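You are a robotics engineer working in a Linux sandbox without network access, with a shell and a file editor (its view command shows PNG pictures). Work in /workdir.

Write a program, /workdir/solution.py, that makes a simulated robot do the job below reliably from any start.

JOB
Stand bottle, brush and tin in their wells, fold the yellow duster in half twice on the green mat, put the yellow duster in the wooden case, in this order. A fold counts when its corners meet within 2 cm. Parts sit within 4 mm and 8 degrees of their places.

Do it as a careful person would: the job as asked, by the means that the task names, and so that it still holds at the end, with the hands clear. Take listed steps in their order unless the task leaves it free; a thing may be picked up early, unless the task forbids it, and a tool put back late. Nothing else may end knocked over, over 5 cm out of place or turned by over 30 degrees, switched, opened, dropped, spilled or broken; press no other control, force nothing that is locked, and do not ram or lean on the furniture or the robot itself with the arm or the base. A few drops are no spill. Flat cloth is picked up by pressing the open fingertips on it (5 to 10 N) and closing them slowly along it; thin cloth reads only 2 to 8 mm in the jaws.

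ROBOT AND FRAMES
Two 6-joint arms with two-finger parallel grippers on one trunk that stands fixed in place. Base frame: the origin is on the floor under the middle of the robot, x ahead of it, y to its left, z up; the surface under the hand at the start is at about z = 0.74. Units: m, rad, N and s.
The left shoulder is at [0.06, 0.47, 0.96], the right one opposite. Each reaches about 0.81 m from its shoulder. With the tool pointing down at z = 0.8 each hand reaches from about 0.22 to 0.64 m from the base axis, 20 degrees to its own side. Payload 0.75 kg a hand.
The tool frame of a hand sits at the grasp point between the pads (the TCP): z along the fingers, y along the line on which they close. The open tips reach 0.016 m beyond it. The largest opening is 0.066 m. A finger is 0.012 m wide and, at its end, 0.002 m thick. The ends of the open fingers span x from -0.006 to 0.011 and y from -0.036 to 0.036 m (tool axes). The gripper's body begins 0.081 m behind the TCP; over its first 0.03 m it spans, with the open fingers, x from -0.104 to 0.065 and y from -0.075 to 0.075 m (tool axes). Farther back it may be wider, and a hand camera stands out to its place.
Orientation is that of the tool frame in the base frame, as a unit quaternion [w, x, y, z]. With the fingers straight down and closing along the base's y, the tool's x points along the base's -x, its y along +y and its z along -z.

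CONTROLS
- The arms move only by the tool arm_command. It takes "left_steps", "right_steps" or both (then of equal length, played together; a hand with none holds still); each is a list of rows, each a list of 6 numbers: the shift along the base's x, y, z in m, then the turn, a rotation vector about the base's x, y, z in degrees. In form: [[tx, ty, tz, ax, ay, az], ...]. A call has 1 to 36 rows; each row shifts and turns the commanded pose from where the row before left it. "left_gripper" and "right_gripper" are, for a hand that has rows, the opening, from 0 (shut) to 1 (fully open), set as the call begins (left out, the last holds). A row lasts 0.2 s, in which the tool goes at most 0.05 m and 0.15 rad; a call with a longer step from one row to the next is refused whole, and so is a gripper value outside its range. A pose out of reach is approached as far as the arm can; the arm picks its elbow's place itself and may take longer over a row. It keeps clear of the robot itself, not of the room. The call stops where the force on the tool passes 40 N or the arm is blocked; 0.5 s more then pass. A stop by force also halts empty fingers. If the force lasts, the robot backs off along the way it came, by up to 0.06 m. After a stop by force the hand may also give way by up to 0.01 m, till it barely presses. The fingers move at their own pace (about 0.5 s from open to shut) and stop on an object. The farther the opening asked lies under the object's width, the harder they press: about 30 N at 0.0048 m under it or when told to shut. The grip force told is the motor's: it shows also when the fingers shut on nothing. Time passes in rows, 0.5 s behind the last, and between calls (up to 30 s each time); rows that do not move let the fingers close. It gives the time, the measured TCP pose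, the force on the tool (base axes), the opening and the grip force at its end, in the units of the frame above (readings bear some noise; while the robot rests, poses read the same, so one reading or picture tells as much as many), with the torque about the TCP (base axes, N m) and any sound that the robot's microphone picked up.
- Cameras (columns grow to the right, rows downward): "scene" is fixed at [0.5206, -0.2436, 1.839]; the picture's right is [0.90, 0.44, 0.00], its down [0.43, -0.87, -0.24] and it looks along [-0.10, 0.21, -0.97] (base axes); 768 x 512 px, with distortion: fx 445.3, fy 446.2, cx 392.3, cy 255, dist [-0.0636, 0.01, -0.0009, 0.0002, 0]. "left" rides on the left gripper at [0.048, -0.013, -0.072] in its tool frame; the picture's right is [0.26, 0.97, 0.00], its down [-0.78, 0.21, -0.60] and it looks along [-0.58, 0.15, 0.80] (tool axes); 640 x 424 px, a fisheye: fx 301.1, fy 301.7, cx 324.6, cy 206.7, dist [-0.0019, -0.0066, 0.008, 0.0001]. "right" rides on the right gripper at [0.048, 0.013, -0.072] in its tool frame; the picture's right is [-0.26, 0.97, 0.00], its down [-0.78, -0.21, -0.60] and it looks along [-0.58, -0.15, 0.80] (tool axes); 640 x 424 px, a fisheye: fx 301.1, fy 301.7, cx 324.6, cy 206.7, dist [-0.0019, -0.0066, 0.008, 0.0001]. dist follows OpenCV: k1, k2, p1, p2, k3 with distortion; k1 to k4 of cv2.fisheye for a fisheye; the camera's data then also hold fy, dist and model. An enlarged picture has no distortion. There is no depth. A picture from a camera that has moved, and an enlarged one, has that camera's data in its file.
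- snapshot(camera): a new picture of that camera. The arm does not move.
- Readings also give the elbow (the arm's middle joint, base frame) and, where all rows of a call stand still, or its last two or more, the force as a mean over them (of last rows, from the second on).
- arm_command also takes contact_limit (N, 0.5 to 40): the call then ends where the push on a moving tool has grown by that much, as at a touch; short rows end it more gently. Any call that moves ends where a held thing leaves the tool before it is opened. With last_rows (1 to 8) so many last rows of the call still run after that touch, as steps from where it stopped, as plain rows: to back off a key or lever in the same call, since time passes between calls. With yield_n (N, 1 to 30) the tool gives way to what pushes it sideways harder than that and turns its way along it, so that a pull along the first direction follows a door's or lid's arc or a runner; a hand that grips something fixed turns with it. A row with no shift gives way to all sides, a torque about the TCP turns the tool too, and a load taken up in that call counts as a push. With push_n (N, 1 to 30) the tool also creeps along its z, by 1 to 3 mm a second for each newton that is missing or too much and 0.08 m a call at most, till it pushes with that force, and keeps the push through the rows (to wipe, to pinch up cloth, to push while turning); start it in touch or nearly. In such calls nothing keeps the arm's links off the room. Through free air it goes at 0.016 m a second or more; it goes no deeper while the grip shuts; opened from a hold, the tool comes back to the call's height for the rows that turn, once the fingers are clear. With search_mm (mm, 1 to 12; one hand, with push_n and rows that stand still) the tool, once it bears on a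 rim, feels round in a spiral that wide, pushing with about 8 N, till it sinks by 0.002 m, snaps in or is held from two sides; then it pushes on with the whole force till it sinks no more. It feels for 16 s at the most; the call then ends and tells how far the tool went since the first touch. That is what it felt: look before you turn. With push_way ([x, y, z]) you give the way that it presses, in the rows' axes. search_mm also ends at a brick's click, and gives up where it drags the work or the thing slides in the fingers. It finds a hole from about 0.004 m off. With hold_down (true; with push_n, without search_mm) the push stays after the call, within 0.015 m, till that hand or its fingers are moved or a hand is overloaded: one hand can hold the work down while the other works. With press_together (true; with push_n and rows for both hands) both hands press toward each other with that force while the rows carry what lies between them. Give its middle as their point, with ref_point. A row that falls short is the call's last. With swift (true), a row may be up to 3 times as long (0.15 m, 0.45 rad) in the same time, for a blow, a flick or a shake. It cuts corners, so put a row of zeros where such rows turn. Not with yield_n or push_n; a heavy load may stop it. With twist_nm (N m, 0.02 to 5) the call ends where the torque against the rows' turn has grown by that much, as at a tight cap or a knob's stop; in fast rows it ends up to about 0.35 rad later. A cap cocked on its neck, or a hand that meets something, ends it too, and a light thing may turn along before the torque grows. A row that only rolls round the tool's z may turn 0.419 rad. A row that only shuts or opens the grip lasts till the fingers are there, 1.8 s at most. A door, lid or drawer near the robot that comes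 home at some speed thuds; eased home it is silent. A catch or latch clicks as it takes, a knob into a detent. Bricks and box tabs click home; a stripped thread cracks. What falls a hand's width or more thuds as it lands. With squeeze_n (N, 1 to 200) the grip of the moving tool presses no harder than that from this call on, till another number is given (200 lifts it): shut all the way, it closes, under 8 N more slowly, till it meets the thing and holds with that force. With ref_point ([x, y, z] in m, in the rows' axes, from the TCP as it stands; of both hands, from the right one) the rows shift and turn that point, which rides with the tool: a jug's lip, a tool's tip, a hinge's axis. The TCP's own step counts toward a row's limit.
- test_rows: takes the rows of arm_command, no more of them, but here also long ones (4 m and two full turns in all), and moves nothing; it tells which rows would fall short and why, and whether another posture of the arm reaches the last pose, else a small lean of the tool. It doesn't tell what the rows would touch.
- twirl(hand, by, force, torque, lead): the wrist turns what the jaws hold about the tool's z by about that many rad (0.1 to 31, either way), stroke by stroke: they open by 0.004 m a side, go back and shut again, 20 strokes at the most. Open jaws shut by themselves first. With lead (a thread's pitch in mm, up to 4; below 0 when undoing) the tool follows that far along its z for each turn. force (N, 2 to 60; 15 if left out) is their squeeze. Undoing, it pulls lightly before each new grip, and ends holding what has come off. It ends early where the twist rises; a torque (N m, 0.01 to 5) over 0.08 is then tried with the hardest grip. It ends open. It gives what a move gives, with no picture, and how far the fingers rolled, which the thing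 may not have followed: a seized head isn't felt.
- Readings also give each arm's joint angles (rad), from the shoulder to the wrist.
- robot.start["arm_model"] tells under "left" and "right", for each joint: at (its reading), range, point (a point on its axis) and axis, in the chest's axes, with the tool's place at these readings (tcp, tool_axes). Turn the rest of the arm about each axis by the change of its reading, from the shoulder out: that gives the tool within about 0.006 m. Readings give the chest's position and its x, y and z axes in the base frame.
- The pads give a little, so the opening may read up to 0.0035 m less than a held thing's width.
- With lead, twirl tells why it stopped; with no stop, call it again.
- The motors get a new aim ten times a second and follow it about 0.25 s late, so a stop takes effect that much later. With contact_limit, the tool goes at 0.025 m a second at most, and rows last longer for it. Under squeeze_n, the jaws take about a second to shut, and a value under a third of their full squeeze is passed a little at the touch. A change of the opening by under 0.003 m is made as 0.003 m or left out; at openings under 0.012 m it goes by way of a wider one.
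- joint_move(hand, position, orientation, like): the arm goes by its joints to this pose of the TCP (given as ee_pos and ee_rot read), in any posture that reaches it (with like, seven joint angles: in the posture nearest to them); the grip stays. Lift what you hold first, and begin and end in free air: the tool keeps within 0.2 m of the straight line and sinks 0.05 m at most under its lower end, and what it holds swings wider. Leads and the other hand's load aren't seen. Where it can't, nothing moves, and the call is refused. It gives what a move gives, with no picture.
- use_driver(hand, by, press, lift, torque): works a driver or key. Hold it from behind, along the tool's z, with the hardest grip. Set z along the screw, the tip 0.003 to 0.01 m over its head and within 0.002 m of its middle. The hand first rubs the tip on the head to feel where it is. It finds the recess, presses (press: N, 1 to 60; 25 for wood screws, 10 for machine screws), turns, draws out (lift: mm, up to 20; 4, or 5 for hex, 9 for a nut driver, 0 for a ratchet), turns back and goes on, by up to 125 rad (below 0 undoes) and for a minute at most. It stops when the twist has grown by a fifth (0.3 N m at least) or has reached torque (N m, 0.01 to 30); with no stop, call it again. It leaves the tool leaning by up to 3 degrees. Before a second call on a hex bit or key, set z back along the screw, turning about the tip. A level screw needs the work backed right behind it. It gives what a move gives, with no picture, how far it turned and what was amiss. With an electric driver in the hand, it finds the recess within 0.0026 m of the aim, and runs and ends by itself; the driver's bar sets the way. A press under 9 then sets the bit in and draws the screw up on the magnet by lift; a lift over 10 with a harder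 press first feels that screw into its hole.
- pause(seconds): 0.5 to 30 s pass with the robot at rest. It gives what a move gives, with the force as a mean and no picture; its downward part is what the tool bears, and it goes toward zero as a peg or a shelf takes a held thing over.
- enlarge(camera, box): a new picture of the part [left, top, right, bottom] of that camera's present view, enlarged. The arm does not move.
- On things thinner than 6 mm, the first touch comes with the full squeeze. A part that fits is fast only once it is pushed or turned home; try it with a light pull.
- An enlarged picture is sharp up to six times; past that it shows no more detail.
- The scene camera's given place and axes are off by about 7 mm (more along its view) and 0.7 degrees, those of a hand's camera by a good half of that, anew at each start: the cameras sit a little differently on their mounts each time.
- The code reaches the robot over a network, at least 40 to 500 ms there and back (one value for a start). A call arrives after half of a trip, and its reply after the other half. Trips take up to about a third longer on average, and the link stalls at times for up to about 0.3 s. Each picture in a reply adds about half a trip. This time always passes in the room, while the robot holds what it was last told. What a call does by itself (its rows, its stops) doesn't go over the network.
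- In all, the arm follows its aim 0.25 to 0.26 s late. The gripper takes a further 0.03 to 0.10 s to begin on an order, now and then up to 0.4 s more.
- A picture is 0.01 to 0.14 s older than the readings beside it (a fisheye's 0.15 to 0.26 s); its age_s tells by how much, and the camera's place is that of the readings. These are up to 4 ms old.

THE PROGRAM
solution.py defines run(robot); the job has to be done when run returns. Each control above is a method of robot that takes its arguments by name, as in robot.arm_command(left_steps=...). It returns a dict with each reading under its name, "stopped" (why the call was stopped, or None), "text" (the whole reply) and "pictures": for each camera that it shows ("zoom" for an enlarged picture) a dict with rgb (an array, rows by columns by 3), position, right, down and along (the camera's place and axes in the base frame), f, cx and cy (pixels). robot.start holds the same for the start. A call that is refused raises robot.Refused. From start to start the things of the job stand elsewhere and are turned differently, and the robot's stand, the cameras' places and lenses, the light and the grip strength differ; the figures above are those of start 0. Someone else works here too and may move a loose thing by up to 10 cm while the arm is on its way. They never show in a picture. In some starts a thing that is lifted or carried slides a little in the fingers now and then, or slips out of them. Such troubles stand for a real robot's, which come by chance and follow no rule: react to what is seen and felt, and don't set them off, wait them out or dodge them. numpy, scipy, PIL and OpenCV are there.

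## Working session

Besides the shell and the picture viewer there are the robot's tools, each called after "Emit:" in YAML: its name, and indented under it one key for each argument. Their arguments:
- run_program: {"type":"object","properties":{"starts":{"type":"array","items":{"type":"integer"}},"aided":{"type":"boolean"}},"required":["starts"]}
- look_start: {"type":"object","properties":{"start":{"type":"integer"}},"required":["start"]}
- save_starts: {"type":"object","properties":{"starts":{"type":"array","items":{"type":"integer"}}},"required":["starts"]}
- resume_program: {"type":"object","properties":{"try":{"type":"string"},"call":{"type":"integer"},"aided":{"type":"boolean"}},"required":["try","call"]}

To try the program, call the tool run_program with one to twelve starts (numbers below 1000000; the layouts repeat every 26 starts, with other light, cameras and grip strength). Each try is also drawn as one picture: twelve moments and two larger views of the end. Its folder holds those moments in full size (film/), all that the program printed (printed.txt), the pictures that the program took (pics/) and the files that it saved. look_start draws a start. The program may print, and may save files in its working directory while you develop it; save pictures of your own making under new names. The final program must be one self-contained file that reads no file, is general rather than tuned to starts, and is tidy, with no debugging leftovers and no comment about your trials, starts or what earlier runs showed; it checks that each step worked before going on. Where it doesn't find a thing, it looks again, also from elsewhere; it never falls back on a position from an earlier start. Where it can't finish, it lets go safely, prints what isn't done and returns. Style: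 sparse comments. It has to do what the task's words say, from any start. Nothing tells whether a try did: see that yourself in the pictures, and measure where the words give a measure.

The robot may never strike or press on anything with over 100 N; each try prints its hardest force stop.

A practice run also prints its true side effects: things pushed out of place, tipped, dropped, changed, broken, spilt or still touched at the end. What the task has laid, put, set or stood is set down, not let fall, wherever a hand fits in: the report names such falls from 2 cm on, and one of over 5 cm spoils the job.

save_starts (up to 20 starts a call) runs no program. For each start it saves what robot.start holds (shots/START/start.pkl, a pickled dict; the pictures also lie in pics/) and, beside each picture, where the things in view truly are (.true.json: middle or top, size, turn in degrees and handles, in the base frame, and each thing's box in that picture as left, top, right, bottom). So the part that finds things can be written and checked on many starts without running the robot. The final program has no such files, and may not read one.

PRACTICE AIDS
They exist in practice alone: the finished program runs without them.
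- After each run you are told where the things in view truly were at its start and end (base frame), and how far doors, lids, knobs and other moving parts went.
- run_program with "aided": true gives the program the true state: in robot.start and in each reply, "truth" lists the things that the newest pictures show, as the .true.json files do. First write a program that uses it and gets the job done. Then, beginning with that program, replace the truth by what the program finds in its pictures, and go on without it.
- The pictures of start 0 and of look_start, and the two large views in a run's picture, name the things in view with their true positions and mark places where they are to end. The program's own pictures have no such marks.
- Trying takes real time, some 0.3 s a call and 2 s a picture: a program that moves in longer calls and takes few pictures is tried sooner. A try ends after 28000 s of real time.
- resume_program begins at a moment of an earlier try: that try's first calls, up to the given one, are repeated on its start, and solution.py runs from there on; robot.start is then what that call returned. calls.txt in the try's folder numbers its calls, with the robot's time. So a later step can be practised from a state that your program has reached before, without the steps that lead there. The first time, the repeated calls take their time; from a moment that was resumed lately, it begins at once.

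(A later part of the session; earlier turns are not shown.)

```bash
cd /workdir; wc -l src/*.py; cat src/h_job.py; cat src/f_cloth.py
```

```text
   177 src/a_geom.py
   289 src/b_arm.py
   305 src/c_fit.py
   167 src/d_survey.py
   202 src/e_parts.py
   496 src/f_cloth.py
   437 src/g_wells.py
    48 src/h_job.py
  2121 total


# ---------------------------------------------------------------- the job

PARKING = Pose([0.4, 0.52, TABLE])


def job(rig, todo):
    """Does the steps, and strikes each from the list when it is done."""
    bench = Bench(rig, Survey(rig, find_case(rig)).run())
    bench.see_case()
    home = bench.case
    bench.locate(bench.parts)
    bench.bring(bench.working_place(), 0.02)
    for part in bench.parts:
        bench.handle(part)
        todo.pop(0)

    bench.bring(PARKING, 0.02)
    duster = Duster(rig)
    edge, inward = duster.fold()
    todo.pop(0)
    duster.stow(edge, inward, bench.case)
    pic = bench.look_into(bench.case); cloth = duster_in(bench.case, pic); keep(pic, 'case0', case=(bench.case.p, bench.case.R), true=getattr(rig, 'true', 0))
    low, high = np.percentile(cloth[:, :2], [1, 99], axis=0)
    duster.swivel(bench.case @ [high[0], low[1], FLOOR], flat(bench.case.yaw - EIGHTH), -0.013)
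    gaps(rig, 'SW', bench.case.yaw - np.pi / 2, ALL); pic = bench.look_into(bench.case); keep(pic, 'case1', case=(bench.case.p, bench.case.R), true=getattr(rig, 'true', 0))  #dev
    bench.cloth = Solid(Pose(np.r_[(low + high) / 2, 0]), (high - low) / 2, 0.02)

    bench.bring(home, 0.015)
    print('HOME', mm(bench.case.p - home.p)[:2], '%.1f' % np.degrees(bench.case.yaw - home.yaw)); rig.where = home.p; gaps(rig, 'END', home.yaw - np.pi / 2, ALL)  #dev
    todo.pop()
    rig.park()
    if duster_in(bench.case, rig.look(bench.case @ corners_of([0, 0, 0.015], [0.2, 0.17, 0.015]))) is None:
        raise Trouble("the duster is not seen inside the case")
    todo.pop()


def run(robot):
    rig = Rig(robot)
    todo = [f"stand the {part.name} in its well" for part in all_parts()]
    todo += ["fold the duster twice", "put the duster in the case", "bring the case back to its place"]
    try:
        job(rig, todo)
    except (Trouble, robot.Refused) as trouble:
        rig.let_go()
        rig.park()
        print(f"Stopped: {trouble}. Not done: {'; '.join(todo)}.")


# ---------------------------------------------------------------- the duster

EIGHTH = np.pi / 4


def clear_of_table(pose, gap=0.012):
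    return pose + UP * max(0.0, TABLE + gap - (pose @ HAND_BODY)[:, 2].min())


def opened(mask, size):
    return cv2.morphologyEx(mask.astype(np.uint8), cv2.MORPH_OPEN, np.ones((size, size))) > 0


def grown(mask, size):
    return cv2.dilate(mask.astype(np.uint8), cv2.getStructuringElement(cv2.MORPH_ELLIPSE, (size, size))) > 0


def astride(arm, point, yaw, tilt):
    """The pose nearest to that heading and tilt with both open fingertips on the mat around the point, or None."""
    options = [(abs(more) + 4 * abs(turn), turn, tilt + more) for turn in np.linspace(-0.3, 0.3, 7)
               for more in np.arange(-0.6, 0.8, 0.04) if tilt + more < 0.8]
    for _, turn, tilt in sorted(options):
        pose = on_tips(point, tool_axes(yaw + turn, tilt), FULL_OPEN)
        if slack(inverse(arm.side, pose)) > 0.09 and room([pose], HAND_BODY, []) > 0.008:
            return pose
    return None


class Outline:
    """The duster's outline around a point, and which parts of it are truly its edge."""

    def __init__(self, pic, middle, half, on_mat=True):
        view = TopView(pic, middle - half, middle + half, TABLE + 0.002, 0.001)
        red, warm, light = sample(tones(cv2.GaussianBlur(pic.rgb, (0, 0), 1)), view.pixels).transpose(2, 0, 1)
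        open_view = view.seen & (sample(pic.hidden, view.pixels) == 0)
        green = open_view & (red < -0.08) & (warm > -0.05) & (light > 3.7)
        if green.sum() < 200:
            raise Trouble("the mat is not in sight")
        red, warm, light = (t - np.median(t[green]) for t in (red, warm, light))
        lit = view.seen & (light + (2 * red + warm) / 3 > np.where(open_view, -0.6, 0.1))
        not_mat = lit & (red > 0.06) & (red + warm + 0.6 * light.clip(0) > 0.3)
        yellow = opened(not_mat & (warm > 1.2 * red - 0.2), 3)
        cloth = opened(yellow | (not_mat & (light > 0.3) & grown(yellow, 13)), 3)
        cloth |= ~grown(~grown(cloth, 15), 15) & (red > 0.06)
        labels = cv2.connectedComponents(cloth.astype(np.uint8))[1]
        worth = np.bincount(labels.ravel(), (warm.clip(0.05, 0.5) * cloth).ravel())
        if worth.max() < 20:
            raise Trouble("the duster is not in sight")
        self.pic = pic  #dev
        self.view, self.mask = view, (labels == worth.argmax()).astype(np.uint8)
        self.area = self.mask.sum() * view.cell ** 2
        rim = max(cv2.findContours(self.mask, cv2.RETR_EXTERNAL, cv2.CHAIN_APPROX_NONE)[0], key=len)[:, 0]
        mat = view.seen & (red < 0.1) & (np.abs(warm) < 0.25) & (light > np.where(open_view, -1.0, -0.5))
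        other = opened(~mat & ~cloth & (on_mat | ~open_view), 3) | ~view.seen
        other[[0, -1]] = other[:, [0, -1]] = True
        self.sure = ~grown(other, 7)[rim[:, 1], rim[:, 0]]
        self.points = np.c_[view.low + rim[:, ::-1] * view.cell, np.full(len(rim), TABLE)]

    def box(self, yaw):
        """The heading nearest to yaw of the outline's sides, and its corners from the near left, anticlockwise."""
        yaw += wrap(np.radians(cv2.minAreaRect(self.points[:, :2].astype(np.float32))[2]) - yaw, np.pi / 2)
        return yaw, np.array([self.points[(self.points @ flat(yaw + k * EIGHTH)).argmax()] for k in (3, -3, -1, 1)])

    def corner(self, near, out, reach=0.035, tucked=False):
        """The corner that points out. Where its tip is tucked under, the place of that tip."""
        offsets, across = self.points - near, np.cross(UP, out)
        ahead = np.where(norm(offsets) < reach, offsets @ out, -1)
        i = ahead.argmax()
        if not self.sure[i] or norm(offsets[i]) > reach - 0.003:
            return None
        sides = (self.points[(ahead > ahead[i] - 0.005) & (norm(offsets - offsets[i]) < 0.04)] - self.points[i]) @ across
        self.blunt = np.ptp(sides) / 2 - 0.005
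        if self.blunt < 0.005 or not tucked:
            return self.points[i] + out * 0.001
        return self.points[i] + across * (sides.min() + sides.max()) / 2 - out * self.blunt * 0.7

    def square(self, near, ways, span=(0.015, 0.1), reach=0.03):
        """Where two edges meet that run from about near along the two ways, and how far they are turned."""
        points = self.points[self.sure]
        corner, turn = near, 0.0
        for width in (reach, 0.012, 0.006, 0.004):
            a, b = (rot_z(turn) @ way for way in ways)
            rows, gaps = [], []
            for k, (along, across) in enumerate([(a, b), (b, a)]):
                run, off = (points - corner) @ along, (points - corner) @ across
                on = (run > span[0]) & (run < span[1]) & (np.abs(off) < width)
                if on.sum() < 12:
                    return None, 0.0
                on &= np.abs(off - np.median(off[on])) < 0.008
                lever = run[on] * (np.cross(UP, along) @ across)
                rows.append(np.c_[np.tile(np.eye(2)[k], (on.sum(), 1)), lever])
                gaps.append(off[on])
            x = np.linalg.lstsq(np.vstack(rows + [[0, 0, 0.05]]), np.concatenate(gaps + [[0]]), rcond=None)[0]
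            corner, turn = corner + x[0] * b + x[1] * a, turn + x[2]
        return corner, turn

    def edge(self, near, out, half=0.01, reach=0.04):
        """How far beyond near the edge that faces out lies."""
        offsets = self.points[self.sure] - near
        on = (np.abs(offsets @ np.cross(UP, out)) < half) & (np.abs(offsets @ out) < reach)
        return np.median(offsets[on] @ out) if on.sum() > 5 else None

    def hem(self, out):
        """The outward heading, near out, of the longest straight piece of the edge, and a point on it."""
        points, options = self.points[self.sure], []
        for yaw in out + np.radians(np.arange(-35, 36)):
            ahead = points @ flat(yaw)
            on = ahead > ahead.max(initial=-1) - 0.006
            options.append((on.sum(), yaw, points[on]))
        count, yaw, points = max(options, key=lambda option: option[0])
        return (yaw, points.mean(0)) if count > 60 else None

    def covered(self, point, radius):
        """The share of a disc that the duster covers."""
        return self.mask[norm(self.view.points[..., :2] - point[:2]) < radius].mean()


class Duster:
    DEPTH, SLACK = 0.022, 0.02
    HEM, YAW = np.array([0.402, 0.103, TABLE]), -0.95

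    def __init__(self, rig):
        self.rig, self.depth, self.width = rig, {}, None
        self.V = START  #dev

    def overview(self, middle, half):
        self.rig.park()
        return Outline(self.rig.look(corners_of(middle, [half, half, 0])), middle, half)

    def find(self):
        """The heading and the corners of the open duster."""
        for i, pic in enumerate(self.rig.lookouts(self.rig.right)):
            try:
                outline = Outline(pic, np.array([0.55, -0.15, TABLE]), 0.45)
                outline = outline if i else self.overview(outline.points.mean(0), 0.24)
            except Trouble:
                continue
            yaw, corners = outline.box(0)
            sides = norm(corners - np.roll(corners, 1, 0))
            print('duster', i, '%.3f' % outline.area, mm(np.r_[sides[:3]]))  #dev
            if sides.min() > 0.2 and outline.area > 0.85 * sides[0] * sides[1]:
                return yaw, corners
        raise Trouble("the duster is not seen lying open")

    def outline(self, arm, near, half=0.12, on_mat=True):
        try:
            self.pic = arm.look(); self.o = Outline(self.pic, near, half, on_mat); return self.o  #dev
            return Outline(arm.look(), near, half, on_mat)
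        except Trouble:
            return None

    def find_corner(self, arm, near, out, reach=0.035, tucked=False, on_mat=True):
        outline = self.outline(arm, near, on_mat=on_mat)
        return outline and outline.corner(near, out, reach, tucked)

    def drag(self, corner, out, by):
        """Draw the open duster along with the fingertips pressed on a corner."""
        rig, arm = self.rig, self.rig.right
        pose = arm.reach(corner - out * 0.04 + UP * 0.001, tool_axes(heading(out) - np.pi / 2))
        rig.travel({arm: pose + UP * 0.06}, grips={arm: 0})
        rig.land({arm: pose}, {arm: 0.0015})
        rig.nudge({arm: out * by}, int(by / 0.006) + 1)
        rig.lift([arm], 0.06)

    def scoop(self, goals):
        """Press the open fingers on the mat on both sides of a corner, and close them on it."""
        rig = self.rig
        rig.land(goals, {rig.left: 0.004, rig.right: 0.0028}, {arm: FULL_OPEN for arm in goals})
        for _ in range(4):
            widths = {arm: arm.width for arm in goals}
            rig.nudge({arm: np.zeros(3) for arm in goals}, 7, 0, grips={arm: 0 for arm in goals}, squeeze_n=30)
            if all(arm.width < 0.003 or width - arm.width < 0.001 for arm, width in widths.items()):
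                break
        for arm in goals:
            arm.resync()
        print('scoop', ['%.0f:%.1f' % ((a.tip[2] - TABLE) * 1e3, a.width * 1e3) for a in goals])  #dev

    def around(self, arm, corner, inward, tilt, depth=DEPTH):
        pose = astride(arm, corner + flat(inward) * depth, inward, tilt)
        if pose is None:
            raise Trouble("a corner of the duster is out of reach")
        print('astride %.2f %.2f' % (wrap(heading(-pose.R[:, 0]) - inward), np.arcsin(-pose.R[2, 0])))  #dev
        return pose

    def holding(self, arm, corner, yaw, back=0.0):
        """The pose of a hand that holds its corner of the hem, with the duster lying toward yaw."""
        inward = yaw - arm.sign * EIGHTH
        return arm.reach(corner + flat(inward) * self.depth[arm], tool_axes(inward, 0.14 - back))

    def hem_ends(self, middle, yaw, width):
        return {arm: middle + flat(yaw + np.pi / 2) * arm.sign * width / 2 for arm in self.rig.arms}

    def carry_hem(self, route, step=0.03, back=0.0, **options):
        routes = {arm: [self.holding(arm, self.hem_ends(middle, yaw, self.width - self.SLACK)[arm], yaw, back)
                        for middle, yaw in route] for arm in self.rig.arms}
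        if self.rig.move(routes, step, holding=True, **options) or min(arm.width for arm in routes) < 0.0003:
            raise Trouble("the duster slipped out of a hand")

    def take_hem(self, corners, yaw):
        rig = self.rig
        corners = dict(zip(rig.arms, corners))
        self.depth = {arm: self.DEPTH for arm in corners}
        rig.travel({arm: self.holding(arm, k, yaw) + UP * 0.045 for arm, k in corners.items()},
                   grips={arm: FULL_OPEN for arm in corners}, rest=1)
        todo, self.width = rig.arms, None
        for leeway in (0.0095, 0.013, 0.02):
            for arm in todo:
                seen = self.find_corner(arm, corners[arm], -flat(yaw - arm.sign * EIGHTH), 0.07, on_mat=False)
                if seen is None:
                    keep(self.pic, 'nocorner')  #dev
                    raise Trouble("a corner of the duster is not where it was seen")
                corners[arm] = seen
            self.width = self.width or norm(corners[rig.left] - corners[rig.right])
            self.scoop({arm: self.around(arm, corners[arm], yaw - arm.sign * EIGHTH, 0.14) for arm in todo})
            offsets = {arm: (arm.tip - k) @ rot_z(yaw - arm.sign * EIGHTH) for arm, k in corners.items()}
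            print('at', [mm(o)[:2] for o in offsets.values()])  #dev
            todo = [arm for arm in todo if not 0.0005 < arm.width < 0.008 or abs(offsets[arm][1]) > leeway]
            if not todo:
                self.depth = {arm: offset[0] for arm, offset in offsets.items()}
                return corners[rig.left], corners[rig.right]
            rig.lift(todo, 0.045, grips={arm: FULL_OPEN for arm in todo}, rest=1)
        raise Trouble("the duster's corners could not be picked up")

    def lower_corners(self, middle, yaw):
        """The corners of the half that lies on the mat, if it lies smooth."""
        rig = self.rig
        self.carry_hem([(middle + flat(yaw) * 0.05 + UP * 0.07, yaw)], 0.015, back=0.3, rest=1)
        outline = self.outline(rig.right, middle, 0.22)
        line = outline and outline.hem(yaw + np.pi)
        if line:
            yaw = line[0] - np.pi
            middle = middle + flat(yaw) * ((line[1] - middle) @ flat(yaw))
        below = {}
        for ahead, aside in [(0.028, 0), (0.022, -0.015), (0.022, 0.015), (0.045, 0)]:
            self.carry_hem([(middle + rot_z(yaw) @ [ahead, aside, 0.05], yaw)], 0.015, back=0.3, rest=1)
            for arm, near in self.hem_ends(middle, yaw, self.width).items():
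                if below.get(arm) is None:
                    below[arm] = self.find_corner(arm, near, -flat(yaw - arm.sign * EIGHTH), 0.06, True)
                    keep(self.pic, f'below{arm.side[0]}'); print('blunt %.0f' % (getattr(self.o, 'blunt', 0) * 1e3))  #dev
            if all(k is not None for k in below.values()):
                width = norm(below[rig.left] - below[rig.right])
                print('below', ahead, aside, round(np.degrees(yaw)), round((width - self.width) * 1e3))  #dev
                return below if -0.03 < width - self.width < 0.012 else None
        print('below?')  #dev
        return None

    def first_fold(self, corners, yaw):
        """Hang the duster from its near corners, lay its lower half down, and bring the held corners back over it."""
        rig = self.rig
        drop = norm(corners[2:].mean(0) - corners[:2].mean(0)) - 1.5 * self.DEPTH
        a, b = self.take_hem(corners[:2], yaw)
        middle = (a + b) / 2
        hem, u, hang = self.HEM, flat(self.YAW), UP * (drop + 0.035)
        self.carry_hem([(middle + UP * 0.025, yaw)], 0.008, free=False)
        self.carry_hem([(middle + drop * (0.25 * flat(yaw) + 0.6 * UP), yaw),
                        ((middle + hem) / 2 + drop * 0.15 * flat(yaw) + hang, (yaw + self.YAW) / 2)])
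        for _ in range(4):
            self.carry_hem([(hem - u * 0.08 + hang, self.YAW)], rest=5)
            route = [(-0.06, drop + 0.005), (-0.03, drop - 0.012), (0.01, drop - 0.022), (0.09, drop - 0.05),
                     (0.135, 0.11), (0.135, 0.09)]
            self.carry_hem([(hem + u * ahead + UP * high, self.YAW) for ahead, high in route], 0.02)
            below = self.lower_corners(hem + u * 0.04, self.YAW)
            if below:
                break
            self.carry_hem([(hem + u * 0.08 + UP * 0.12, self.YAW), (hem + u * 0.06 + hang, self.YAW)])
        else:
            raise Trouble("the duster would not lie smooth")
        middle, across = (below[rig.left] + below[rig.right]) / 2, unit(below[rig.left] - below[rig.right])
        yaw = heading(across) - np.pi / 2
        goals = {rig.left: below[rig.left] + across * 0.001 + flat(yaw) * 0.003,
                 rig.right: below[rig.right] - across * 0.006 - flat(yaw) * 0.001}
        self.carry_hem([(middle + flat(yaw) * 0.01 + UP * 0.035, yaw), (middle + UP * 0.018, yaw)], 0.012)
        rig.settle({arm: self.holding(arm, k + UP * 0.014, yaw) for arm, k in goals.items()})
        rig.move({arm: [self.holding(arm, k + UP * 0.006, yaw)] for arm, k in goals.items()}, 0.006)
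        print('off', [mm(a.pose.p - self.holding(a, k + UP * 0.006, yaw).p, yaw) for a, k in goals.items()])  #dev
        rig.play({arm: [arm.q] * 4 for arm in goals}, grips={arm: 0.034 for arm in goals})
        rig.move({arm: [arm.aim - flat(yaw - arm.sign * EIGHTH) * 0.004 + UP * 0.02, arm.aim + UP * 0.06] for arm in goals},
                 0.01, False)
        gaps(rig, 'e1', yaw, [(0, 3), (1, 2)])  #dev
        return middle + flat(yaw) * drop / 4, yaw

    def peel_route(self, arm, start, pivot, end, s, v, tilt, n=12):
        """The held corner swings about the pivot on a circle that leans toward the spine, turning over as it goes."""
        first, last = Pose(start, arm.aim.R), Pose(start, tool_axes(heading(s - v), -tilt))
        side = v * np.cos(0.58) + UP * np.sin(0.58)
        angles = [np.arctan2((p - pivot) @ v, (pivot - p) @ s) for p in (start, end)]

        def circle(t):
            angle = np.interp(t, [0, 1], angles)
            return pivot + 0.107 * (side * np.sin(angle) - s * np.cos(angle))

        route = []
        for t in np.linspace(0, 1, n + 1)[1:]:
            point = circle(t) + (start - circle(0)) * max(0, 1 - 3 * t) + (end - circle(1)) * max(0, 3 * t - 2)
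            point = point + s * 0.025 * np.sin(min(2 * t, 1) * np.pi)
            route.append(clear_of_table(arm.reach(point, first.toward(last, min(1, 1.15 * t)).R)))
        return route

    def take_layers(self, arm, corner, inward):
        """Lift both layers at a corner of the folded duster. Returns where the corner lay."""
        rig = self.rig
        for attempt in range(4):
            rig.travel({arm: arm.reach(corner + inward * 0.018, tool_axes(heading(inward), 0.2)) + UP * 0.05},
                       grips={arm: FULL_OPEN}, rest=1)
            corner = self.find_corner(arm, corner, -inward)
            if corner is None:
                raise Trouble("a corner of the duster is not where it was seen")
            keep(self.pic, f'before2{attempt}')  #dev
            pose = self.around(arm, corner, heading(inward), 0.75 - 0.15 * attempt, 0.019)
            arm.follow([pose + UP * 0.04])
            self.scoop({arm: pose})
            print('dep', mm(arm.tip - corner, heading(inward))[:2])  #dev
            arm.follow([pose + UP * 0.012], 0.008, free=False)
            arm.follow([pose + inward * 0.005 + UP * 0.03], 0.008, rest=1)
            outline = self.outline(arm, corner)
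            keep(self.pic, f'up2{attempt}', corner=corner); print('up2 %.2f' % (outline.covered(corner + inward * 0.014, 0.008) if outline else -1))  #dev
            if arm.width > 0.0005 and (outline is None or outline.covered(corner + inward * 0.014, 0.008) < 0.5):
                return corner
            arm.follow([pose + inward * 0.008 + UP * 0.006], 0.008)
            arm.grip(0.02, 4)
            arm.follow([arm.aim + UP * 0.02, arm.aim + UP * 0.05], 0.01)
        raise Trouble("the two layers of the duster could not be picked up together")

    def from_above(self, near, *ways):
        try:
            outline = Outline(self.rig.look(corners_of(near, [0.1, 0.1, 0])), near, 0.1)
        except Trouble:
            return None
        return outline.square(near, ways, (0.015, 0.07))[0]

    def second_fold(self, corner, target):
        rig, arm, watcher = self.rig, self.rig.left, self.rig.right
        s = unit(target - corner)
        v = np.cross(s, UP)
        rig.travel({arm: arm.reach(target + (v - s) * 0.03 + UP * 0.08, tool_axes(heading(v - s), 0.1))},
                   grips={arm: FULL_OPEN}, rest=1)
        outline = self.outline(arm, target, 0.14)
        seen = outline and outline.square(target, (-s, v))[0]
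        target = target if seen is None else seen
        keep(self.pic, 'tgt', target=target, s=s, v=v); print('G', seen is not None)  #dev
        rig.travel({arm: arm.reach(corner + unit(s + v) * 0.018, tool_axes(heading(s + v), 0.2)) + UP * 0.05})
        before = self.from_above(target, -s, v)
        corner = self.take_layers(arm, corner, unit(s + v))
        after = self.from_above(target, -s, v)
        print('shift', None if before is None or after is None else mm(after - before, heading(s))[:2])  #dev
        shift = v * -0.006 - s * 0.012 if before is None or after is None else after - before
        target = target + shift
        s = unit(target - corner)
        v = np.cross(s, UP)
        out = unit(s - v)
        route = self.peel_route(arm, corner + unit(s + v) * 0.02 + UP * 0.012, (corner + target) / 2,
                                target - s * 0.055 + v * 0.038 + UP * 0.035, s, v, 0.8)
        end = target - s * (0.012 - 1.13 * shift @ s) + v * (0.019 - 1.7 * shift @ s) + UP * 0.03
        arm.follow(route, 0.015)
        arm.follow([clear_of_table(on_tips(end, route[-1].R), 0.006)], 0.005, rest=1)
        if arm.width < 0.0003:
            raise Trouble("the duster slipped out of the hand")
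        at = arm.aim
        arm.grip(0.024, 6)
        arm.follow([at + out * 0.03 + UP * 0.003, at + out * 0.045 + UP * 0.025, at + out * 0.05 + UP * 0.07], 0.008)
        self.smooth(target, out)
        self.pat(arm, target, out)
        return target + (v - s) * 0.065, heading(s)

    def smooth(self, corner, out):
        """One fingertip pins the layers while the other strokes their tips outward."""
        rig, arm = self.rig, self.rig.left
        pin = corner - out * 0.055
        pose = self.clamp(pin + UP * 0.004, -out, 0.013, -0.09)
        rig.travel({arm: pose + UP * 0.06}, grips={arm: 0.013})
        rig.land({arm: pose}, {arm: 0.002})
        pin = arm.tip - out * arm.width / 2
        for opening in np.linspace(0.013, 0.064, 7)[1:]:
            ahead = (pin - arm.tip) @ out + opening / 2
            rig.nudge({arm: out * np.clip(ahead, 0, 0.008) + UP * 0.0004}, 1, 0, grips={arm: opening})
        print('pin', mm(arm.tip - out * arm.width / 2 - pin, heading(out)), arm.reading('force'))  #dev
        rig.lift([arm], 0.06)

    def pat(self, arm, corner, out):
        """Press the turned-up tips down."""
        axes = tool_axes(heading(-out))
        self.rig.travel({arm: arm.reach(corner - out * 0.03 + UP * 0.07, axes)}, grips={arm: 0})
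        for inside in (0.028, 0.014):
            pose = arm.reach(corner - out * inside, axes)
            arm.follow([pose + UP * 0.03, pose - UP * 0.001], 0.008, rest=1)
            arm.follow([pose + UP * 0.03], 0.01, free=False)
        arm.follow([arm.aim + UP * 0.05])

    def folded(self, middle, yaw, size):
        """The outline, its heading and its corners, where the duster has about the size that the fold should leave."""
        outline = self.overview(middle, max(size) / 2 + 0.07)
        yaw, corners = outline.box(yaw)
        seen = np.ptp(outline.points @ rot_z(yaw), axis=0)[:2]
        print('size', mm(np.r_[seen - size, 0])[:2])  #dev
        if np.abs(seen - size).max() > 0.055:
            raise Trouble("a fold of the duster did not hold")
        return outline, yaw, corners

    def fold(self):
        """Fold the duster twice. Returns the middle of the last fold's edge, and the way from there across the duster."""
        rig = self.rig
        for attempts_left in range(4, -1, -1):
            yaw, corners = self.find()
            short = norm((corners[0] - SHOULDER[rig.left.side])[:2]) - 0.65
            if short > 0.012 and attempts_left:
                self.drag(corners[0], unit(corners[0] - corners[2]), short + 0.01)
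                continue
            size = np.ptp(corners @ rot_z(yaw), axis=0)[:2] / [2, 1]
            try:
                _, yaw, corners = self.folded(*self.first_fold(corners, yaw), size)
                break
            except Trouble as trouble:
                print('AGAIN', trouble)  #dev
                if not attempts_left:
                    raise trouble
                rig.let_go()
        outline, yaw, corners = self.folded(*self.second_fold(corners[1], corners[0]), size[::-1] / [2, 1])
        gaps(rig, 'MAT', yaw, ALL); keep(outline.pic, 'mat', true=getattr(rig, 'true', 0))  #dev
        edge = (corners[0] + corners[1]) / 2
        return edge - flat(yaw) * (outline.edge(edge, -flat(yaw), 0.02) or 0), flat(yaw)

    def clamp(self, point, inward, width=0.0, lean=0.17):
        """The left hand's pose across an edge, with its inner fingertip at the point."""
        R = rot(np.cross(inward, UP) * lean)
        return self.rig.left.reach(point - R @ inward * width / 2, R @ tool_axes(heading(inward) + np.pi / 2))

    def take_stack(self, edge, inward):
        """The inner fingertip stays on the layers while the outer one sweeps their folded edge up against it."""
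        rig, arm, width = self.rig, self.rig.left, 0.033
        roll = wrap(heading(inward) - heading(edge - inward * 0.04 - SHOULDER[arm.side])) + np.pi / 2
        inward = rot_z(-max(0, roll - 2.72)) @ inward
        for depth in (0.02, 0.022, 0.018):
            rig.travel({arm: self.clamp(edge + inward * 0.01 + UP * 0.05, inward, width)}, grips={arm: width}, rest=1)
            outline = self.outline(arm, edge)
            edge = edge - inward * ((outline and outline.edge(edge, -inward, 0.02)) or 0)
            point = edge + inward * depth
            rig.land({arm: self.clamp(point + UP * width * 0.17, inward, width)}, {arm: 0.003})
            for opening in [*np.linspace(width, 0.009, 6)[1:], 0.0]:
                ahead = (point - arm.tip) @ inward - max(opening, 0.004) / 2 + 0.001
                rig.nudge({arm: inward * np.clip(ahead, 0, 0.008)}, 2, 1, grips={arm: opening})
            rig.nudge({arm: np.zeros(3)}, 2, 0)
            arm.resync()
            print('shut3 %.1f' % (arm.width * 1e3))  #dev
            if arm.width > 0.0012:
                arm.follow([self.clamp(point - inward * 0.005 + UP * 0.02, inward),
                            self.clamp(point - inward * 0.03 + UP * 0.045, inward, 0, 0.45)], 0.01, free=False, holding=True)
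                if arm.width > 0.0005:
                    return
            rig.lift([arm], 0.05, grips={arm: width})
        raise Trouble("the folded duster could not be picked up")

    def stow(self, edge, inward, case):
        """Draw the duster by its folded edge over the wall into the case."""
        rig, arm = self.rig, self.rig.left
        self.take_stack(edge, inward)
        rig.where = [.45, .3, TABLE]  #dev
        way, middle = case.R[:, 1], case @ [-0.037, 0, 0]
        route = [(-0.22, 0.05, 0.45), (-0.12, 0.06, 0.45), (0.0, 0.06, 0.45), (0.045, 0.045, 0.35), (0.056, 0.016, 0.2)]
        arm.follow([self.clamp(middle + way * ahead + UP * high, -way, 0, lean) for ahead, high, lean in route], 0.015,
                   holding=True, rest=1)
        if arm.width < 0.0005:
            raise Trouble("the folded duster slipped out of the hand")
        arm.grip(0.018, 5)
        arm.follow([arm.aim + UP * 0.02, arm.aim + UP * 0.09], 0.01)
        gaps(rig, 'CASE', heading(-way), ALL)  #dev

    def swivel(self, corner, out, by):
        """Turn the top layers about the far corner with a fingertip."""
        rig, arm, way = self.rig, self.rig.left, np.cross(UP, out)
        pose = arm.reach(corner - out * 0.045 - way * by / 2 + UP * 0.004, tool_axes(heading(out)))
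        rig.travel({arm: pose + UP * 0.07}, grips={arm: 0})
        rig.land({arm: pose}, {arm: 0.0015})
        goal = arm.tip + way * by * 0.85
        for _ in range(4):
            left = (goal - arm.tip) * [1, 1, 0]
            if norm(left) > 0.0015:
                rig.nudge({arm: left}, int(norm(left) / 0.004) + 1)
        print('swiv', mm(arm.tip - goal, heading(out)), '%.0f' % arm.reading('force')[2])  #dev
        rig.lift([arm], 0.07)


def duster_in(case, pic):
    """The duster's points in the case's frame, if it lies inside the walls."""
    view = TopView(pic, case.p - 0.2, case.p + 0.2, TABLE + FLOOR + 0.004, 0.001)
    red, warm, _ = sample(tones(cv2.GaussianBlur(pic.rgb, (0, 0), 1)), view.pixels).transpose(2, 0, 1)
    points = case.inv() @ view.points
    yellow = opened(view.seen & (sample(pic.hidden, view.pixels) == 0) & (warm > 1.2 * red + 0.1) & (red > 0), 3)
    labels = cv2.connectedComponents((yellow & (points[..., 0] < INSERT_X)).astype(np.uint8))[1]
    cloth = points[labels == np.bincount(labels.ravel(), labels.ravel() > 0).argmax()] * labels.any()
    low, high = np.percentile(cloth[:, :2], [1, 99], axis=0)
    print('in case', len(cloth), mm(np.r_[low, 0])[:2], mm(np.r_[high, 0])[:2]); keep(pic, 'case', case=(case.p, case.R))  #dev
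    if (high - low).min() < 0.06 or (np.maximum(-low, high) > CASE_HALF + 0.01).any():
        return None
    return cloth
```

```bash
cd /workdir; cat lg.py; for s in 7 8 10 13 14 24 25 30 35 41 44 49; do echo "== $s"; grep -hE '^(MAT|CASE|SW|END|swiv|e1)' runs/127_start$s/log.txt runs/127_start$s/printed.txt | sort -u | cut -c1-150; done; ls runs/127_start49 runs/127_start49/film
```

```text
import sys,re,glob,os
run=sys.argv[1]; skip=tuple(sys.argv[2].split(',')) if len(sys.argv)>2 and sys.argv[2] else ('@',); after=sys.argv[3] if len(sys.argv)>3 else None
for d in sorted(glob.glob(f'runs/{run}_start*'),key=lambda d:int(d.split('start')[1])):
    out=[]; L=[l.strip() for l in open(d+'/log.txt')]
    if after: L=L[L.index(after)+1:] if after in L else L[-3:]
    for l in L:
        if l.startswith(skip): continue
        l=l.replace(', ',',').replace('],[',';').replace('[','').replace(']','').replace("'",'')
        out.append(l[:230] if not l.startswith('STOP') else l[:45])
    print(d.split('start')[1]+' '+'|'.join(out))
== 7
CASE [[-3, 5, 4], [-28, 2, 4], [-35, 7, 6]] max 36/36
END [[-2, 5, 4], [-24, -1, 4], [-27, 3, 5]] max 27/28
MAT [[-1, 1, 4], [-3, -10, 8], [-5, -14, 8]] max 15/16
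SW [[-3, 4, 4], [-25, -1, 4], [-27, 3, 5]] max 27/28
e1 [[-2, -11, 11], [6, 1, 3]]
swiv [1, -2, 0] 9
== 8
CASE [[9, -6, 3], [4, -2, 10], [-10, 6, 8]] max 22/23
END [[13, -9, 2], [12, -8, 10], [-2, -1, 10]] max 17/19
MAT [[5, -5, 1], [3, 2, 13], [7, -7, 8]] max 9/14
SW [[13, -10, 2], [11, -9, 10], [-2, -1, 10]] max 17/19
e1 [[9, 0, 5], [1, 11, 3]]
swiv [1, -1, 0] 8
== 10
CASE [[3, -8, 1], [-4, 5, 8], [-7, 9, 9]] max 20/21
END [[8, -13, 0], [0, -1, 8], [-1, 1, 9]] max 17/19
MAT [[0, -7, 0], [-3, 4, 11], [5, -3, 8]] max 11/16
SW [[8, -14, 0], [1, -1, 8], [0, 1, 9]] max 17/19
e1 [[11, 0, 4], [17, 11, 1]]
swiv [1, 1, -1] 7
== 13
CASE [[18, -4, 5], [6, 9, 7], [-16, 14, 8]] max 39/39
END [[23, -8, 5], [13, 6, 6], [-7, 9, 7]] max 34/35
MAT [[13, -2, 3], [2, 14, 6], [-6, 11, 7]] max 23/23
SW [[23, -8, 5], [13, 6, 6], [-6, 9, 7]] max 34/34
e1 [[3, 3, 12], [-8, 18, 2]]
swiv [2, -2, 0] 12
== 14
CASE [[15, 1, 1], [23, 22, 8], [-30, 53, 1]] max 69/69
END [[17, 1, 1], [26, 21, 8], [-20, 51, 1]] max 62/62
MAT [[11, -3, 1], [19, 15, 4], [16, 14, 5]] max 24/25
SW [[17, 0, 1], [28, 20, 8], [-18, 51, 1]] max 61/61
e1 [[10, -4, 18], [6, 12, 1]]
swiv [1, -1, 1] 11
== 24
CASE [[11, -6, 5], [-4, -7, 6], [-9, -3, 7]] max 20/20
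END [[13, -6, 4], [2, -11, 6], [1, -12, 7]] max 14/15
MAT [[13, -8, 3], [-1, -8, 7], [-1, -11, 7]] max 15/15
SW [[13, -6, 4], [1, -11, 6], [0, -11, 7]] max 14/15
e1 [[7, -5, 13], [6, 16, 2]]
swiv [1, -1, 0] 9
== 25
CASE [[-3, 4, 0], [-48, -26, 1], [-40, -5, 5]] max 55/55
MAT [[-11, 6, 0], [-44, -36, 1], [-20, -24, 3]] max 57/57
SW [[-5, 0, 69], [-31, -29, 61], [-26, -9, 43]] max 43/74
e1 [[-1, -11, 2], [11, 3, 7]]
swiv [1, 0, 4] 5
== 30
CASE [[-2, -6, 3], [-10, 8, 6], [-22, 25, 0]] max 37/37
END [[1, -5, 4], [-15, 11, 5], [-23, 29, 0]] max 42/42
MAT [[-2, -5, 1], [0, 9, 6], [5, 2, 4]] max 13/14
SW [[1, -5, 4], [-13, 11, 5], [-24, 28, 0]] max 42/42
e1 [[8, -4, 5], [5, 10, 3]]
swiv [1, -1, 2] 12
== 35
CASE [[0, 0, 5], [-9, 13, 6], [-10, 12, 7]] max 16/17
END [[7, -6, 4], [0, 7, 8], [0, 4, 8]] max 15/15
MAT [[0, -3, 3], [1, 8, 13], [4, -1, 6]] max 11/15
SW [[7, -7, 4], [0, 6, 8], [1, 4, 8]] max 15/15
e1 [[6, -6, 8], [5, 9, 2]]
swiv [2, -2, 0] 9
== 41
CASE [[-4, -1, 1], [-6, 5, 6], [-11, 11, 9]] max 16/18
END [[-3, -2, 1], [-3, 2, 7], [-3, 4, 8]] max 6/9
MAT [[-7, 2, 0], [6, 10, 5], [5, 11, 6]] max 15/16
SW [[-3, -2, 1], [-3, 2, 7], [-2, 4, 8]] max 6/9
e1 [[-3, -14, 3], [11, -1, 4]]
swiv [2, -2, 0] 8
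== 44
CASE [[-1, 0, 4], [-5, 8, 6], [-9, 5, 6]] max 10/12
END [[1, 0, 3], [0, 4, 10], [0, -2, 8]] max 6/11
MAT [[3, -4, 3], [7, 5, 8], [3, -1, 8]] max 9/12
SW [[0, 0, 3], [0, 3, 10], [-1, -3, 8]] max 6/10
e1 [[0, -9, 11], [7, 8, 4]]
swiv [1, 0, -1] 10
== 49
e1 [[-56, -48, 4], [26, -3, 64]]
runs/127_start49:
belowl.pkl
belowr.pkl
bottle04_see.pkl
bottle05_see.pkl
bottle06_see.pkl
bottle07_over.pkl
bottle08_over.pkl
bottle09_over.pkl
bottle10_well.pkl
brush11_see.pkl
brush12_see.pkl
brush13_see.pkl
brush14_over.pkl
brush15_over.pkl
brush16_over.pkl
brush17_over.pkl
brush18_well.pkl
calls.txt
film
film.png
locate0.pkl
log.txt
marks.txt
pics
printed.txt
solution.py
tin01_see.pkl
tin02_see.pkl
tin03_see.pkl
tin19_see.pkl
tin20_see.pkl
tin21_see.pkl
tin22_over.pkl
tin23_over.pkl
tin24_over.pkl
tin25_well.pkl

runs/127_start49/film:
00_0s.png
01_20s.png
02_40s.png
03_67s.png
04_94s.png
05_111s.png
06_142s.png
07_167s.png
08_214s.png
09_270s.png
10_318s.png
11_375s.png
```

```bash
cd /workdir; cat dev.py; cat mk.sh; cat src/b_arm.py
```

```text
import os, builtins
def print(*a,**k):
    if '/runs/' in os.getcwd():
        with open('log.txt','a') as f: builtins.print(*a,file=f)
    else: builtins.print(*a,**k)
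START=int(os.getcwd().split('start')[-1]) if '/runs/' in os.getcwd() else 0
np.set_printoptions(precision=3,suppress=True,linewidth=200)
import pickle, json
def dump(tag,arm,goal=None):
    r=arm.pose; s=''
    if goal is not None: g=goal.gap(r); s=f'err {np.round(g[:3]*1e3,1)} {np.round(np.degrees(g[3:]),1)}'
    print(tag,arm.side[0],'t',arm.rig.state['t'],r.p.round(4),s,'F',arm.reading('force'),'w',arm.width,arm.rig.state['stopped'] or '')
def thing(r,name,key='centre'):
    return next((t for t in r['truth'] if t['name']==name and key in t),None)
def cube(c,r):
    return np.array(c)+np.array([[a,b,d] for a in(-1,1) for b in(-1,1) for d in(-1,1)])*r
def load(path):
    p=json.load(open(path+'.json')); p['rgb']=cv2.imread(path+'.png')[...,::-1].copy(); return Picture(p)
def save_state(rig,case,name='state.pkl',**more):
    o=rig.overview
    pickle.dump(dict(arms=[(a.offsets,a.mount_error,a.mount.p,a.mount.R) for a in rig.arms],case=(case.p,case.R),view=(o.pose.p,o.pose.R),start=rig.robot.start,**more),open(name,'wb'))
def restore(robot,path):
    d=pickle.load(open(path,'rb')); now=robot.start; robot.start=d['start']; rig=Rig(robot); robot.start=now
    rig.state=robot.pause(seconds=.5)
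    for a,(o,m,p,R) in zip(rig.arms,d['arms']):
        a.offsets,a.mount_error,a.mount=o,m,Pose(p,R); a.resync()
    rig.overview.pose=Pose(*d['view'])
    return rig,Pose(*d['case']),d
def surveyed(robot):
    rig=Rig(robot); rig.park(); f=f'/workdir/cache/{START}.pkl'
    if os.path.exists(f):
        d=pickle.load(open(f,'rb'))
        for a,(o,m,p,R) in zip(rig.arms,d['arms']):
            a.q=a.q+o-a.offsets; a.offsets,a.mount_error=o,m
        rig.overview.pose=Pose(*d['view']); return rig,Pose(*d['case'])
    sv=Survey(rig,find_case(rig)); sv.run(); save_state(rig,sv.case); return rig,sv.case
def true_corners(rig):
    if 'truth' not in rig.robot.start: rig.true=np.zeros((4,3)); return rig.true
    t=thing(rig.robot.enlarge(camera='scene',box=rig.overview.box(cube(getattr(rig,'where',[.42,.05,TABLE]),[.25,.35,0]))),'yellow duster'); rig.true=np.array(t['own_corners']) if t and 'own_corners' in t else np.zeros((4,3)); return rig.true
def mm(v,yaw=0): return (np.asarray(v)@rot_z(yaw)*1e3).round().astype(int).tolist()
def gaps(rig,tag,yaw,pairs):
    if 'truth' not in rig.robot.start: return
    k=true_corners(rig); d=k[:,None]-k; open('marks.txt','a').write(f'{tag.split()[0]}:{rig.robot.n} '); print(tag,[mm(k[i]-k[j],yaw) for i,j in pairs],*(['max %.0f/%.0f'%(norm(d[...,:2]).max()*1e3,norm(d).max()*1e3)] if len(pairs)>2 else []))
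def keep(pic,name,**more):
    pickle.dump(dict(pic=pic.__dict__|dict(rgb=pic.rgb,pose=(pic.pose.p,pic.pose.R),told=None,tool=(pic.tool.p,pic.tool.R) if getattr(pic,'tool',None) else None),**more),open(name+'.pkl','wb'))
def fetch(path):
    d=pickle.load(open(path,'rb')); p=Picture.__new__(Picture); p.__dict__.update(d['pic']); p.pose=p.told=Pose(*p.pose); p.tool=p.tool and Pose(*p.tool); return p,d
NAMES=dict(bottle='fluid bottle',brush='record brush',tin='putty tin',case='wooden case')
def tcase(r):
    t=thing(r,'wooden case','top')
    if t: R=rot_z(np.radians(t['yaw']+90)); return Pose(np.array(t['top'])+R@[.029,0,-.005],R)
def tpose(t,name):
    return Pose(np.array(t['centre'])-UP*t['size'][2]/2,rot_z(np.radians(t['yaw']+90*(name=='case'))))
def check(b,part):
    if 'truth' not in b.rig.robot.start: return ''
    r=b.rig.robot.snapshot(camera='left')
    t,c=thing(r,NAMES[part.name]),tcase(r)
    return 'T%s/%d'%(mm((c@part.well).p-tpose(t,part.name).p),t['tilt']) if t and c else 'T?'
ALL=[(0,3),(1,3),(2,3)]
def cloth_ready(robot):
    rig,case=surveyed(robot); b=Bench(rig,case); b.parts=[]; b.see_case=lambda guess=None: b.set_case(guess or b.case)
    b.slide(Pose([.40,.52,TABLE])); del b.see_case
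    return rig,b
#!/bin/bash
cd /workdir; cat src/[a-y]_*.py dev.py "$@" tail.py > solution.py; python3 -m py_compile solution.py


# ---------------------------------------------------------------- arms

JOINT_PLAY = np.array([0.5, 0.5, 1.0, 2.0, 2.0, 3.0]) / 1e3
FULL_OPEN = 0.066


def friction_leads(q):
    """How far the command has to lead joints that turn back, and joints that turn ahead."""
    wrist = UPPER_ARM * np.sin(q[1] + ELBOW_KINK) + FOREARM * np.sin(q[1] + q[2])
    hand = HAND * (np.sin(q[1] + q[2]) * np.cos(q[4]) + np.cos(q[1] + q[2]) * np.sin(q[4]) * np.cos(q[3]))
    return np.array([[-2.0, -3 - 74 * wrist - 23 * hand, -14.0, -3.0, -3.5, -3.5],
                     [1.5, 9 - 26 * wrist - 25 * hand, -1.0, 3.0, 3.5, 3.0]]) / 1e3


def slack(q):
    """How far a posture is from the stretched arm, the straight wrist and the joints' ends (rad)."""
    return min(q[2] - 0.45, 2.95 - q[2], q[4] - 0.28, 2.15 - q[4], 2.9 - abs(q[3]), 3.0 - abs(q[5]), 1.25 - q[1])


def tip_offset(R, width=0.0):
    """From the TCP to the middle of the fingertips, at the height of their lowest corner."""
    tips = np.array([[x, y * width / 2, 0.016] for x in (-0.0015, 0.0085) for y in (-1, 1)]) @ R.T
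    return at_height(tips.mean(0), tips[:, 2].min())


def on_tips(point, R, width=0.0):
    return Pose(point - tip_offset(R, width), R)


def resting_pose(arm):
    return Pose([0.24, arm.sign * 0.66, 1.0], tool_axes(arm.sign * 0.3))


class Arm:
    """One arm. Poses and joint angles are the true ones: the readings corrected by the surveyed offsets."""

    def __init__(self, rig, side):
        self.rig, self.side = rig, side
        self.sign = 1 if side == "left" else -1
        self.offsets, self.mount_error = np.zeros(6), np.zeros(6)
        self.mount = self.read.inv() @ Picture(rig.state["pictures"][side]).told
        self.way, self.learned = np.zeros(6), np.zeros((2, 6))
        self.command, self.q, self.rests = self.read, self.joints, 0

    def reading(self, name):
        return self.rig.state[f"{self.side}_{name}"]

    @property
    def read(self):
        w, x, y, z = self.reading("ee_rot")
        return Pose(self.reading("ee_pos"), Rotation.from_quat([x, y, z, w]).as_matrix())

    @property
    def joints(self):
        return inverse(self.side, self.read) + self.offsets

    @property
    def pose(self):
        return forward(self.side, self.joints)

    @property
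    def aim(self):
        return forward(self.side, self.q)

    @property
    def width(self):
        return self.reading("grip_width")

    @property
    def tip(self):
        pose = self.pose
        return pose.p + tip_offset(pose.R, self.width)

    @property
    def camera(self):
        return self.mount.nudged(self.mount_error)

    def rebase(self, learn=True):
        """Take up the path from where the arm has got to; a free arm also shows its friction."""
        self.q = self.joints
        back, ahead = friction_leads(self.q)
        if learn and np.abs(self.way[1:3]).min() == 1:
            self.rests += 1
            due = forward(self.side, self.q - self.offsets + back + (ahead - back) * (self.way + 1) / 2)
            if norm(self.command.p - due.p) > 0.025:
                print('OFFSET', mm(self.command.p - due.p))  #dev
                self.rests = 1
            self.command = self.command.toward(due, 1 / self.rests)
        lead = inverse(self.side, self.command) + self.offsets - self.q
        back, ahead = np.array([back, ahead]) + self.learned
        way = 2 * (lead - back) / np.maximum(ahead - back, 1e-3) - 1
        if learn:
            way = np.where(np.abs(self.way) == 1, self.way * 2, way)
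            self.learned += [(way < -1) * (lead - back), (way > 1) * (lead - ahead)]
            wider, most = self.learned[1] - self.learned[0], 0.4 * np.diff(friction_leads(self.q), axis=0)[0]
            excess = wider - np.clip(wider, -most, most)
            self.learned += [excess * (way >= 0), -excess * (way < 0)]
        self.way = np.clip(way, -1, 1)

    def resync(self):
        self.command, self.rests = self.read, 1
        self.learned[:] = 0
        self.rebase(learn=False)

    def commands(self, path):
        out = []
        for q in path:
            self.way = np.clip(self.way + (q - self.q) / JOINT_PLAY, -1, 1)
            self.q = q
            back, ahead = friction_leads(q) + self.learned
            out.append(forward(self.side, q - self.offsets + back + (ahead - back) * (self.way + 1) / 2))
        return out

    def reach(self, point, R, width=0.0):
        """A pose with the fingertips at the point, leaning away from R only as far as the reach demands."""
        axis = np.cross(UP, flat(heading(SHOULDER[self.side] - point)))
        best, most = None, -np.inf
        for lean in sorted(np.arange(-0.4, 0.85, 0.025), key=abs):
            pose = on_tips(point, rot(axis * lean) @ R, width)
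            room = slack(inverse(self.side, pose))
            if room > 0.12:
                return pose
            if room > most:
                best, most = pose, room
        return best

    def swing(self, pose, step=0.04):
        """Joint path straight through joint space."""
        goal = inverse(self.side, pose)
        fine = [forward(self.side, q) for q in np.linspace(self.q, goal, 9)]
        gaps = np.array([a.gap(b) for a, b in zip(fine, fine[1:])])
        n = int(8 * max(norm(gaps[:, :3]).max() / step, norm(gaps[:, 3:]).max() / min(0.13, 4 * step))) + 1
        return list(np.linspace(self.q, goal, n + 1)[1:])

    def follow(self, poses, step=0.04, **options):
        return self.rig.move({self: poses}, step, **options)

    def grip(self, width, rows=1, **options):
        return self.rig.play({self: [self.q] * rows}, grips={self: width}, **options)

    def look(self):
        pic = Picture(self.rig.robot.snapshot(camera=self.side)["pictures"][self.side])
        pic.q = inverse(self.side, pic.told @ self.mount.inv())
        pic.tool = forward(self.side, pic.q + self.offsets)
        pic.pose = pic.tool @ self.camera
        pic.hidden = finger_mask(pic, self.width)
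        return pic


class Rig:
    def __init__(self, robot):
        self.robot, self.state = robot, robot.start
        self.left, self.right = self.arms = Arm(self, "left"), Arm(self, "right")
        self.overview = Picture(robot.start["pictures"]["scene"])

    def send(self, rows, grips=None, **options):
        """Run rows of [shift, turn]; returns why they were stopped, or None."""
        options.update({arm.side + "_gripper": float(np.clip(w / FULL_OPEN, 0, 1)) for arm, w in (grips or {}).items()})
        steps = {arm.side + "_steps": [[round(float(v), 7) for v in np.r_[g[:3], np.degrees(g[3:])]] for g in gaps]
                 for arm, gaps in rows.items()}
        for i in range(0, len(next(iter(rows.values()))), 36):
            self.state = self.robot.arm_command(**{name: r[i:i + 36] for name, r in steps.items()}, **options)
            if self.state["stopped"]:
                print('STOP', self.state["stopped"][11:90])  #dev
                for arm in rows:
                    arm.resync()
                return self.state["stopped"]
        return None

    def play(self, paths, rest=0, holding=False, **options):
        """Run joint paths side by side. Unless something is held, go on where a thing leaves the fingers."""
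        n = max(len(path) for path in paths.values()) + rest
        paths = {arm: path + path[-1:] * (n - len(path)) for arm, path in paths.items()}
        for _ in range(3):
            rows = {arm: [] for arm in paths}
            for poses in zip(*[arm.commands(path) for arm, path in paths.items()]):
                gaps = [arm.command.gap(pose) for arm, pose in zip(paths, poses)]
                parts = int(max(max(norm(g[:3]) / 0.049, norm(g[3:]) / 0.147) for g in gaps)) + 1
                for arm, pose, gap in zip(paths, poses, gaps):
                    rows[arm] += [gap / parts] * parts
                    arm.command = pose
            stop = self.send(rows, **options)
            if not stop or holding or "left the tool" not in stop:
                break
            done = sum(norm(np.array(path) - arm.q) for arm, path in paths.items()).argmin()
            paths = {arm: path[done:] for arm, path in paths.items()}
        return stop

    def move(self, routes, step=0.03, free=True, **options):
        """Straight lines through the poses, the arms keeping in step."""
        if free:
            for arm in routes:
                arm.rebase()
        paths, last = {arm: [] for arm in routes}, [arm.aim for arm in routes]
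        for poses in zip(*routes.values()):
            gaps = [a.gap(b) for a, b in zip(last, poses)]
            n = int(max(max(norm(g[:3]) / step, norm(g[3:]) / 0.1) for g in gaps)) + 1
            for arm, start, gap in zip(routes, last, gaps):
                paths[arm] += [inverse(arm.side, start.nudged(gap * (i + 1) / n)) for i in range(n)]
            last = poses
        return self.play(paths, **options)

    def nudge(self, gaps, n=2, rest=1, **options):
        """Shift and turn the commands as they stand, keeping the press of arms that are in touch."""
        gaps = {arm: np.r_[gap, np.zeros(6 - len(gap))] for arm, gap in gaps.items()}
        n = max(n, int(max(max(norm(g[:3]) / 0.04, norm(g[3:]) / 0.12) for g in gaps.values())) + 1)
        for arm, gap in gaps.items():
            arm.command, arm.q = arm.command.nudged(gap), inverse(arm.side, arm.aim.nudged(gap))
        return self.send({arm: [gap / n] * n + [0 * gap] * rest for arm, gap in gaps.items()}, **options)

    def settle(self, goals, within=0.002, tries=2, **options):
        for _ in range(tries):
            if max(norm(arm.pose.p - pose.p) for arm, pose in goals.items()) > within:
                self.move({arm: [pose] for arm, pose in goals.items()}, 0.008, **options)

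    def land(self, goals, press, grips=None):
        """Set the fingertips down at the goals, make sure that they touch, and press by aiming deeper."""
        self.move({arm: [pose + UP * 0.035, pose + UP * 0.014] for arm, pose in goals.items()}, grips=grips)
        self.move({arm: [pose + UP * 0.012, pose + UP * 0.004] for arm, pose in goals.items()}, 0.004)
        for arm in goals:
            arm.rebase()
        self.nudge({arm: arm.pose.gap(pose) for arm, pose in goals.items()}, 3, 1)
        sinking = list(goals)
        for _ in range(4):
            heights = {arm: arm.tip[2] for arm in sinking}
            self.nudge({arm: -UP * press[arm] for arm in sinking}, 2, 1)
            print('land', ['%.1f>%.1f F%.0f' % ((z - TABLE) * 1e3, (a.tip[2] - TABLE) * 1e3, a.reading('force')[2]) for a, z in heights.items()])  #dev
            sinking = [arm for arm, z in heights.items() if z - arm.tip[2] > 0.25 * press[arm]]
            if not sinking:
                break

    def lift(self, arms, height, **options):
        for arm in arms:
            arm.q = arm.joints
        self.move({arm: [arm.aim + UP * 0.004, arm.aim + UP * 0.012] for arm in arms}, 0.006, False, **options)
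        return self.move({arm: [arm.aim + UP * (height - 0.012)] for arm in arms}, 0.02, False, **options)

    def unwind(self, arm):
        """Bring a wrist that has flipped over back to the posture that all paths are planned for."""
        pose = resting_pose(arm)
        q = inverse(arm.side, pose)
        x, y, z, w = Rotation.from_matrix(pose.R).as_quat().tolist()
        self.state = self.robot.joint_move(hand=arm.side, position=pose.p.tolist(), orientation=[w, x, y, z],
                                           like=np.insert(q, 2, 0).tolist())
        arm.resync()

    def travel(self, goals, step=0.04, **options):
        for arm in goals:
            if arm.reading("joint angles")[5] < 0:
                print('UNWIND', arm.reading("joint angles"))  #dev
                self.unwind(arm)
            arm.rebase()
        return self.play({arm: arm.swing(pose, step) for arm, pose in goals.items()}, **options)

    def let_go(self):
        """Lower whatever is held, open the hands and raise them."""
        for arm in self.arms:
            arm.resync()
            if 0.0003 < arm.width < 0.045 and arm.reading("grip_force") > 5:
                arm.follow([arm.aim - UP * max(0, arm.tip[2] - TABLE - 0.012)], 0.01, free=False, contact_limit=8)
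            arm.grip(min(arm.width + 0.02, FULL_OPEN), 4)
            if arm.tip[2] < TABLE + 0.13:
                self.lift([arm], TABLE + 0.15 - arm.tip[2])

    def park(self, *arms, **options):
        return self.travel({arm: resting_pose(arm) for arm in arms or self.arms}, **options)

    def look(self, points=None):
        """A picture from the scene camera, enlarged on the points if there are any."""
        if points is None:
            pic = Picture(self.robot.snapshot(camera="scene")["pictures"]["scene"])
        else:
            pic = Picture(self.robot.enlarge(camera="scene", box=self.overview.box(points, 3))["pictures"]["zoom"])
        pic.pose = self.overview.pose
        return pic

    def lookouts(self, arm, near=None):
        """Pictures of the table: from above, then with a hand's camera from several places. With near, from there first."""
        places = [np.array([x, y * arm.sign, TABLE]) for y in (0.25, 0.45, 0.05) for x in (0.32, 0.52)]
        for place in [near] * (near is not None) + [None] + places:
            if place is None:
                self.park()
                yield self.look()
            else:
                axes = tool_axes(heading(place - SHOULDER[arm.side]))
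                self.travel({arm: arm.reach(at_height(place, TABLE + 0.2), axes)}, grips={arm: FULL_OPEN}, rest=1)
                yield arm.look()
```

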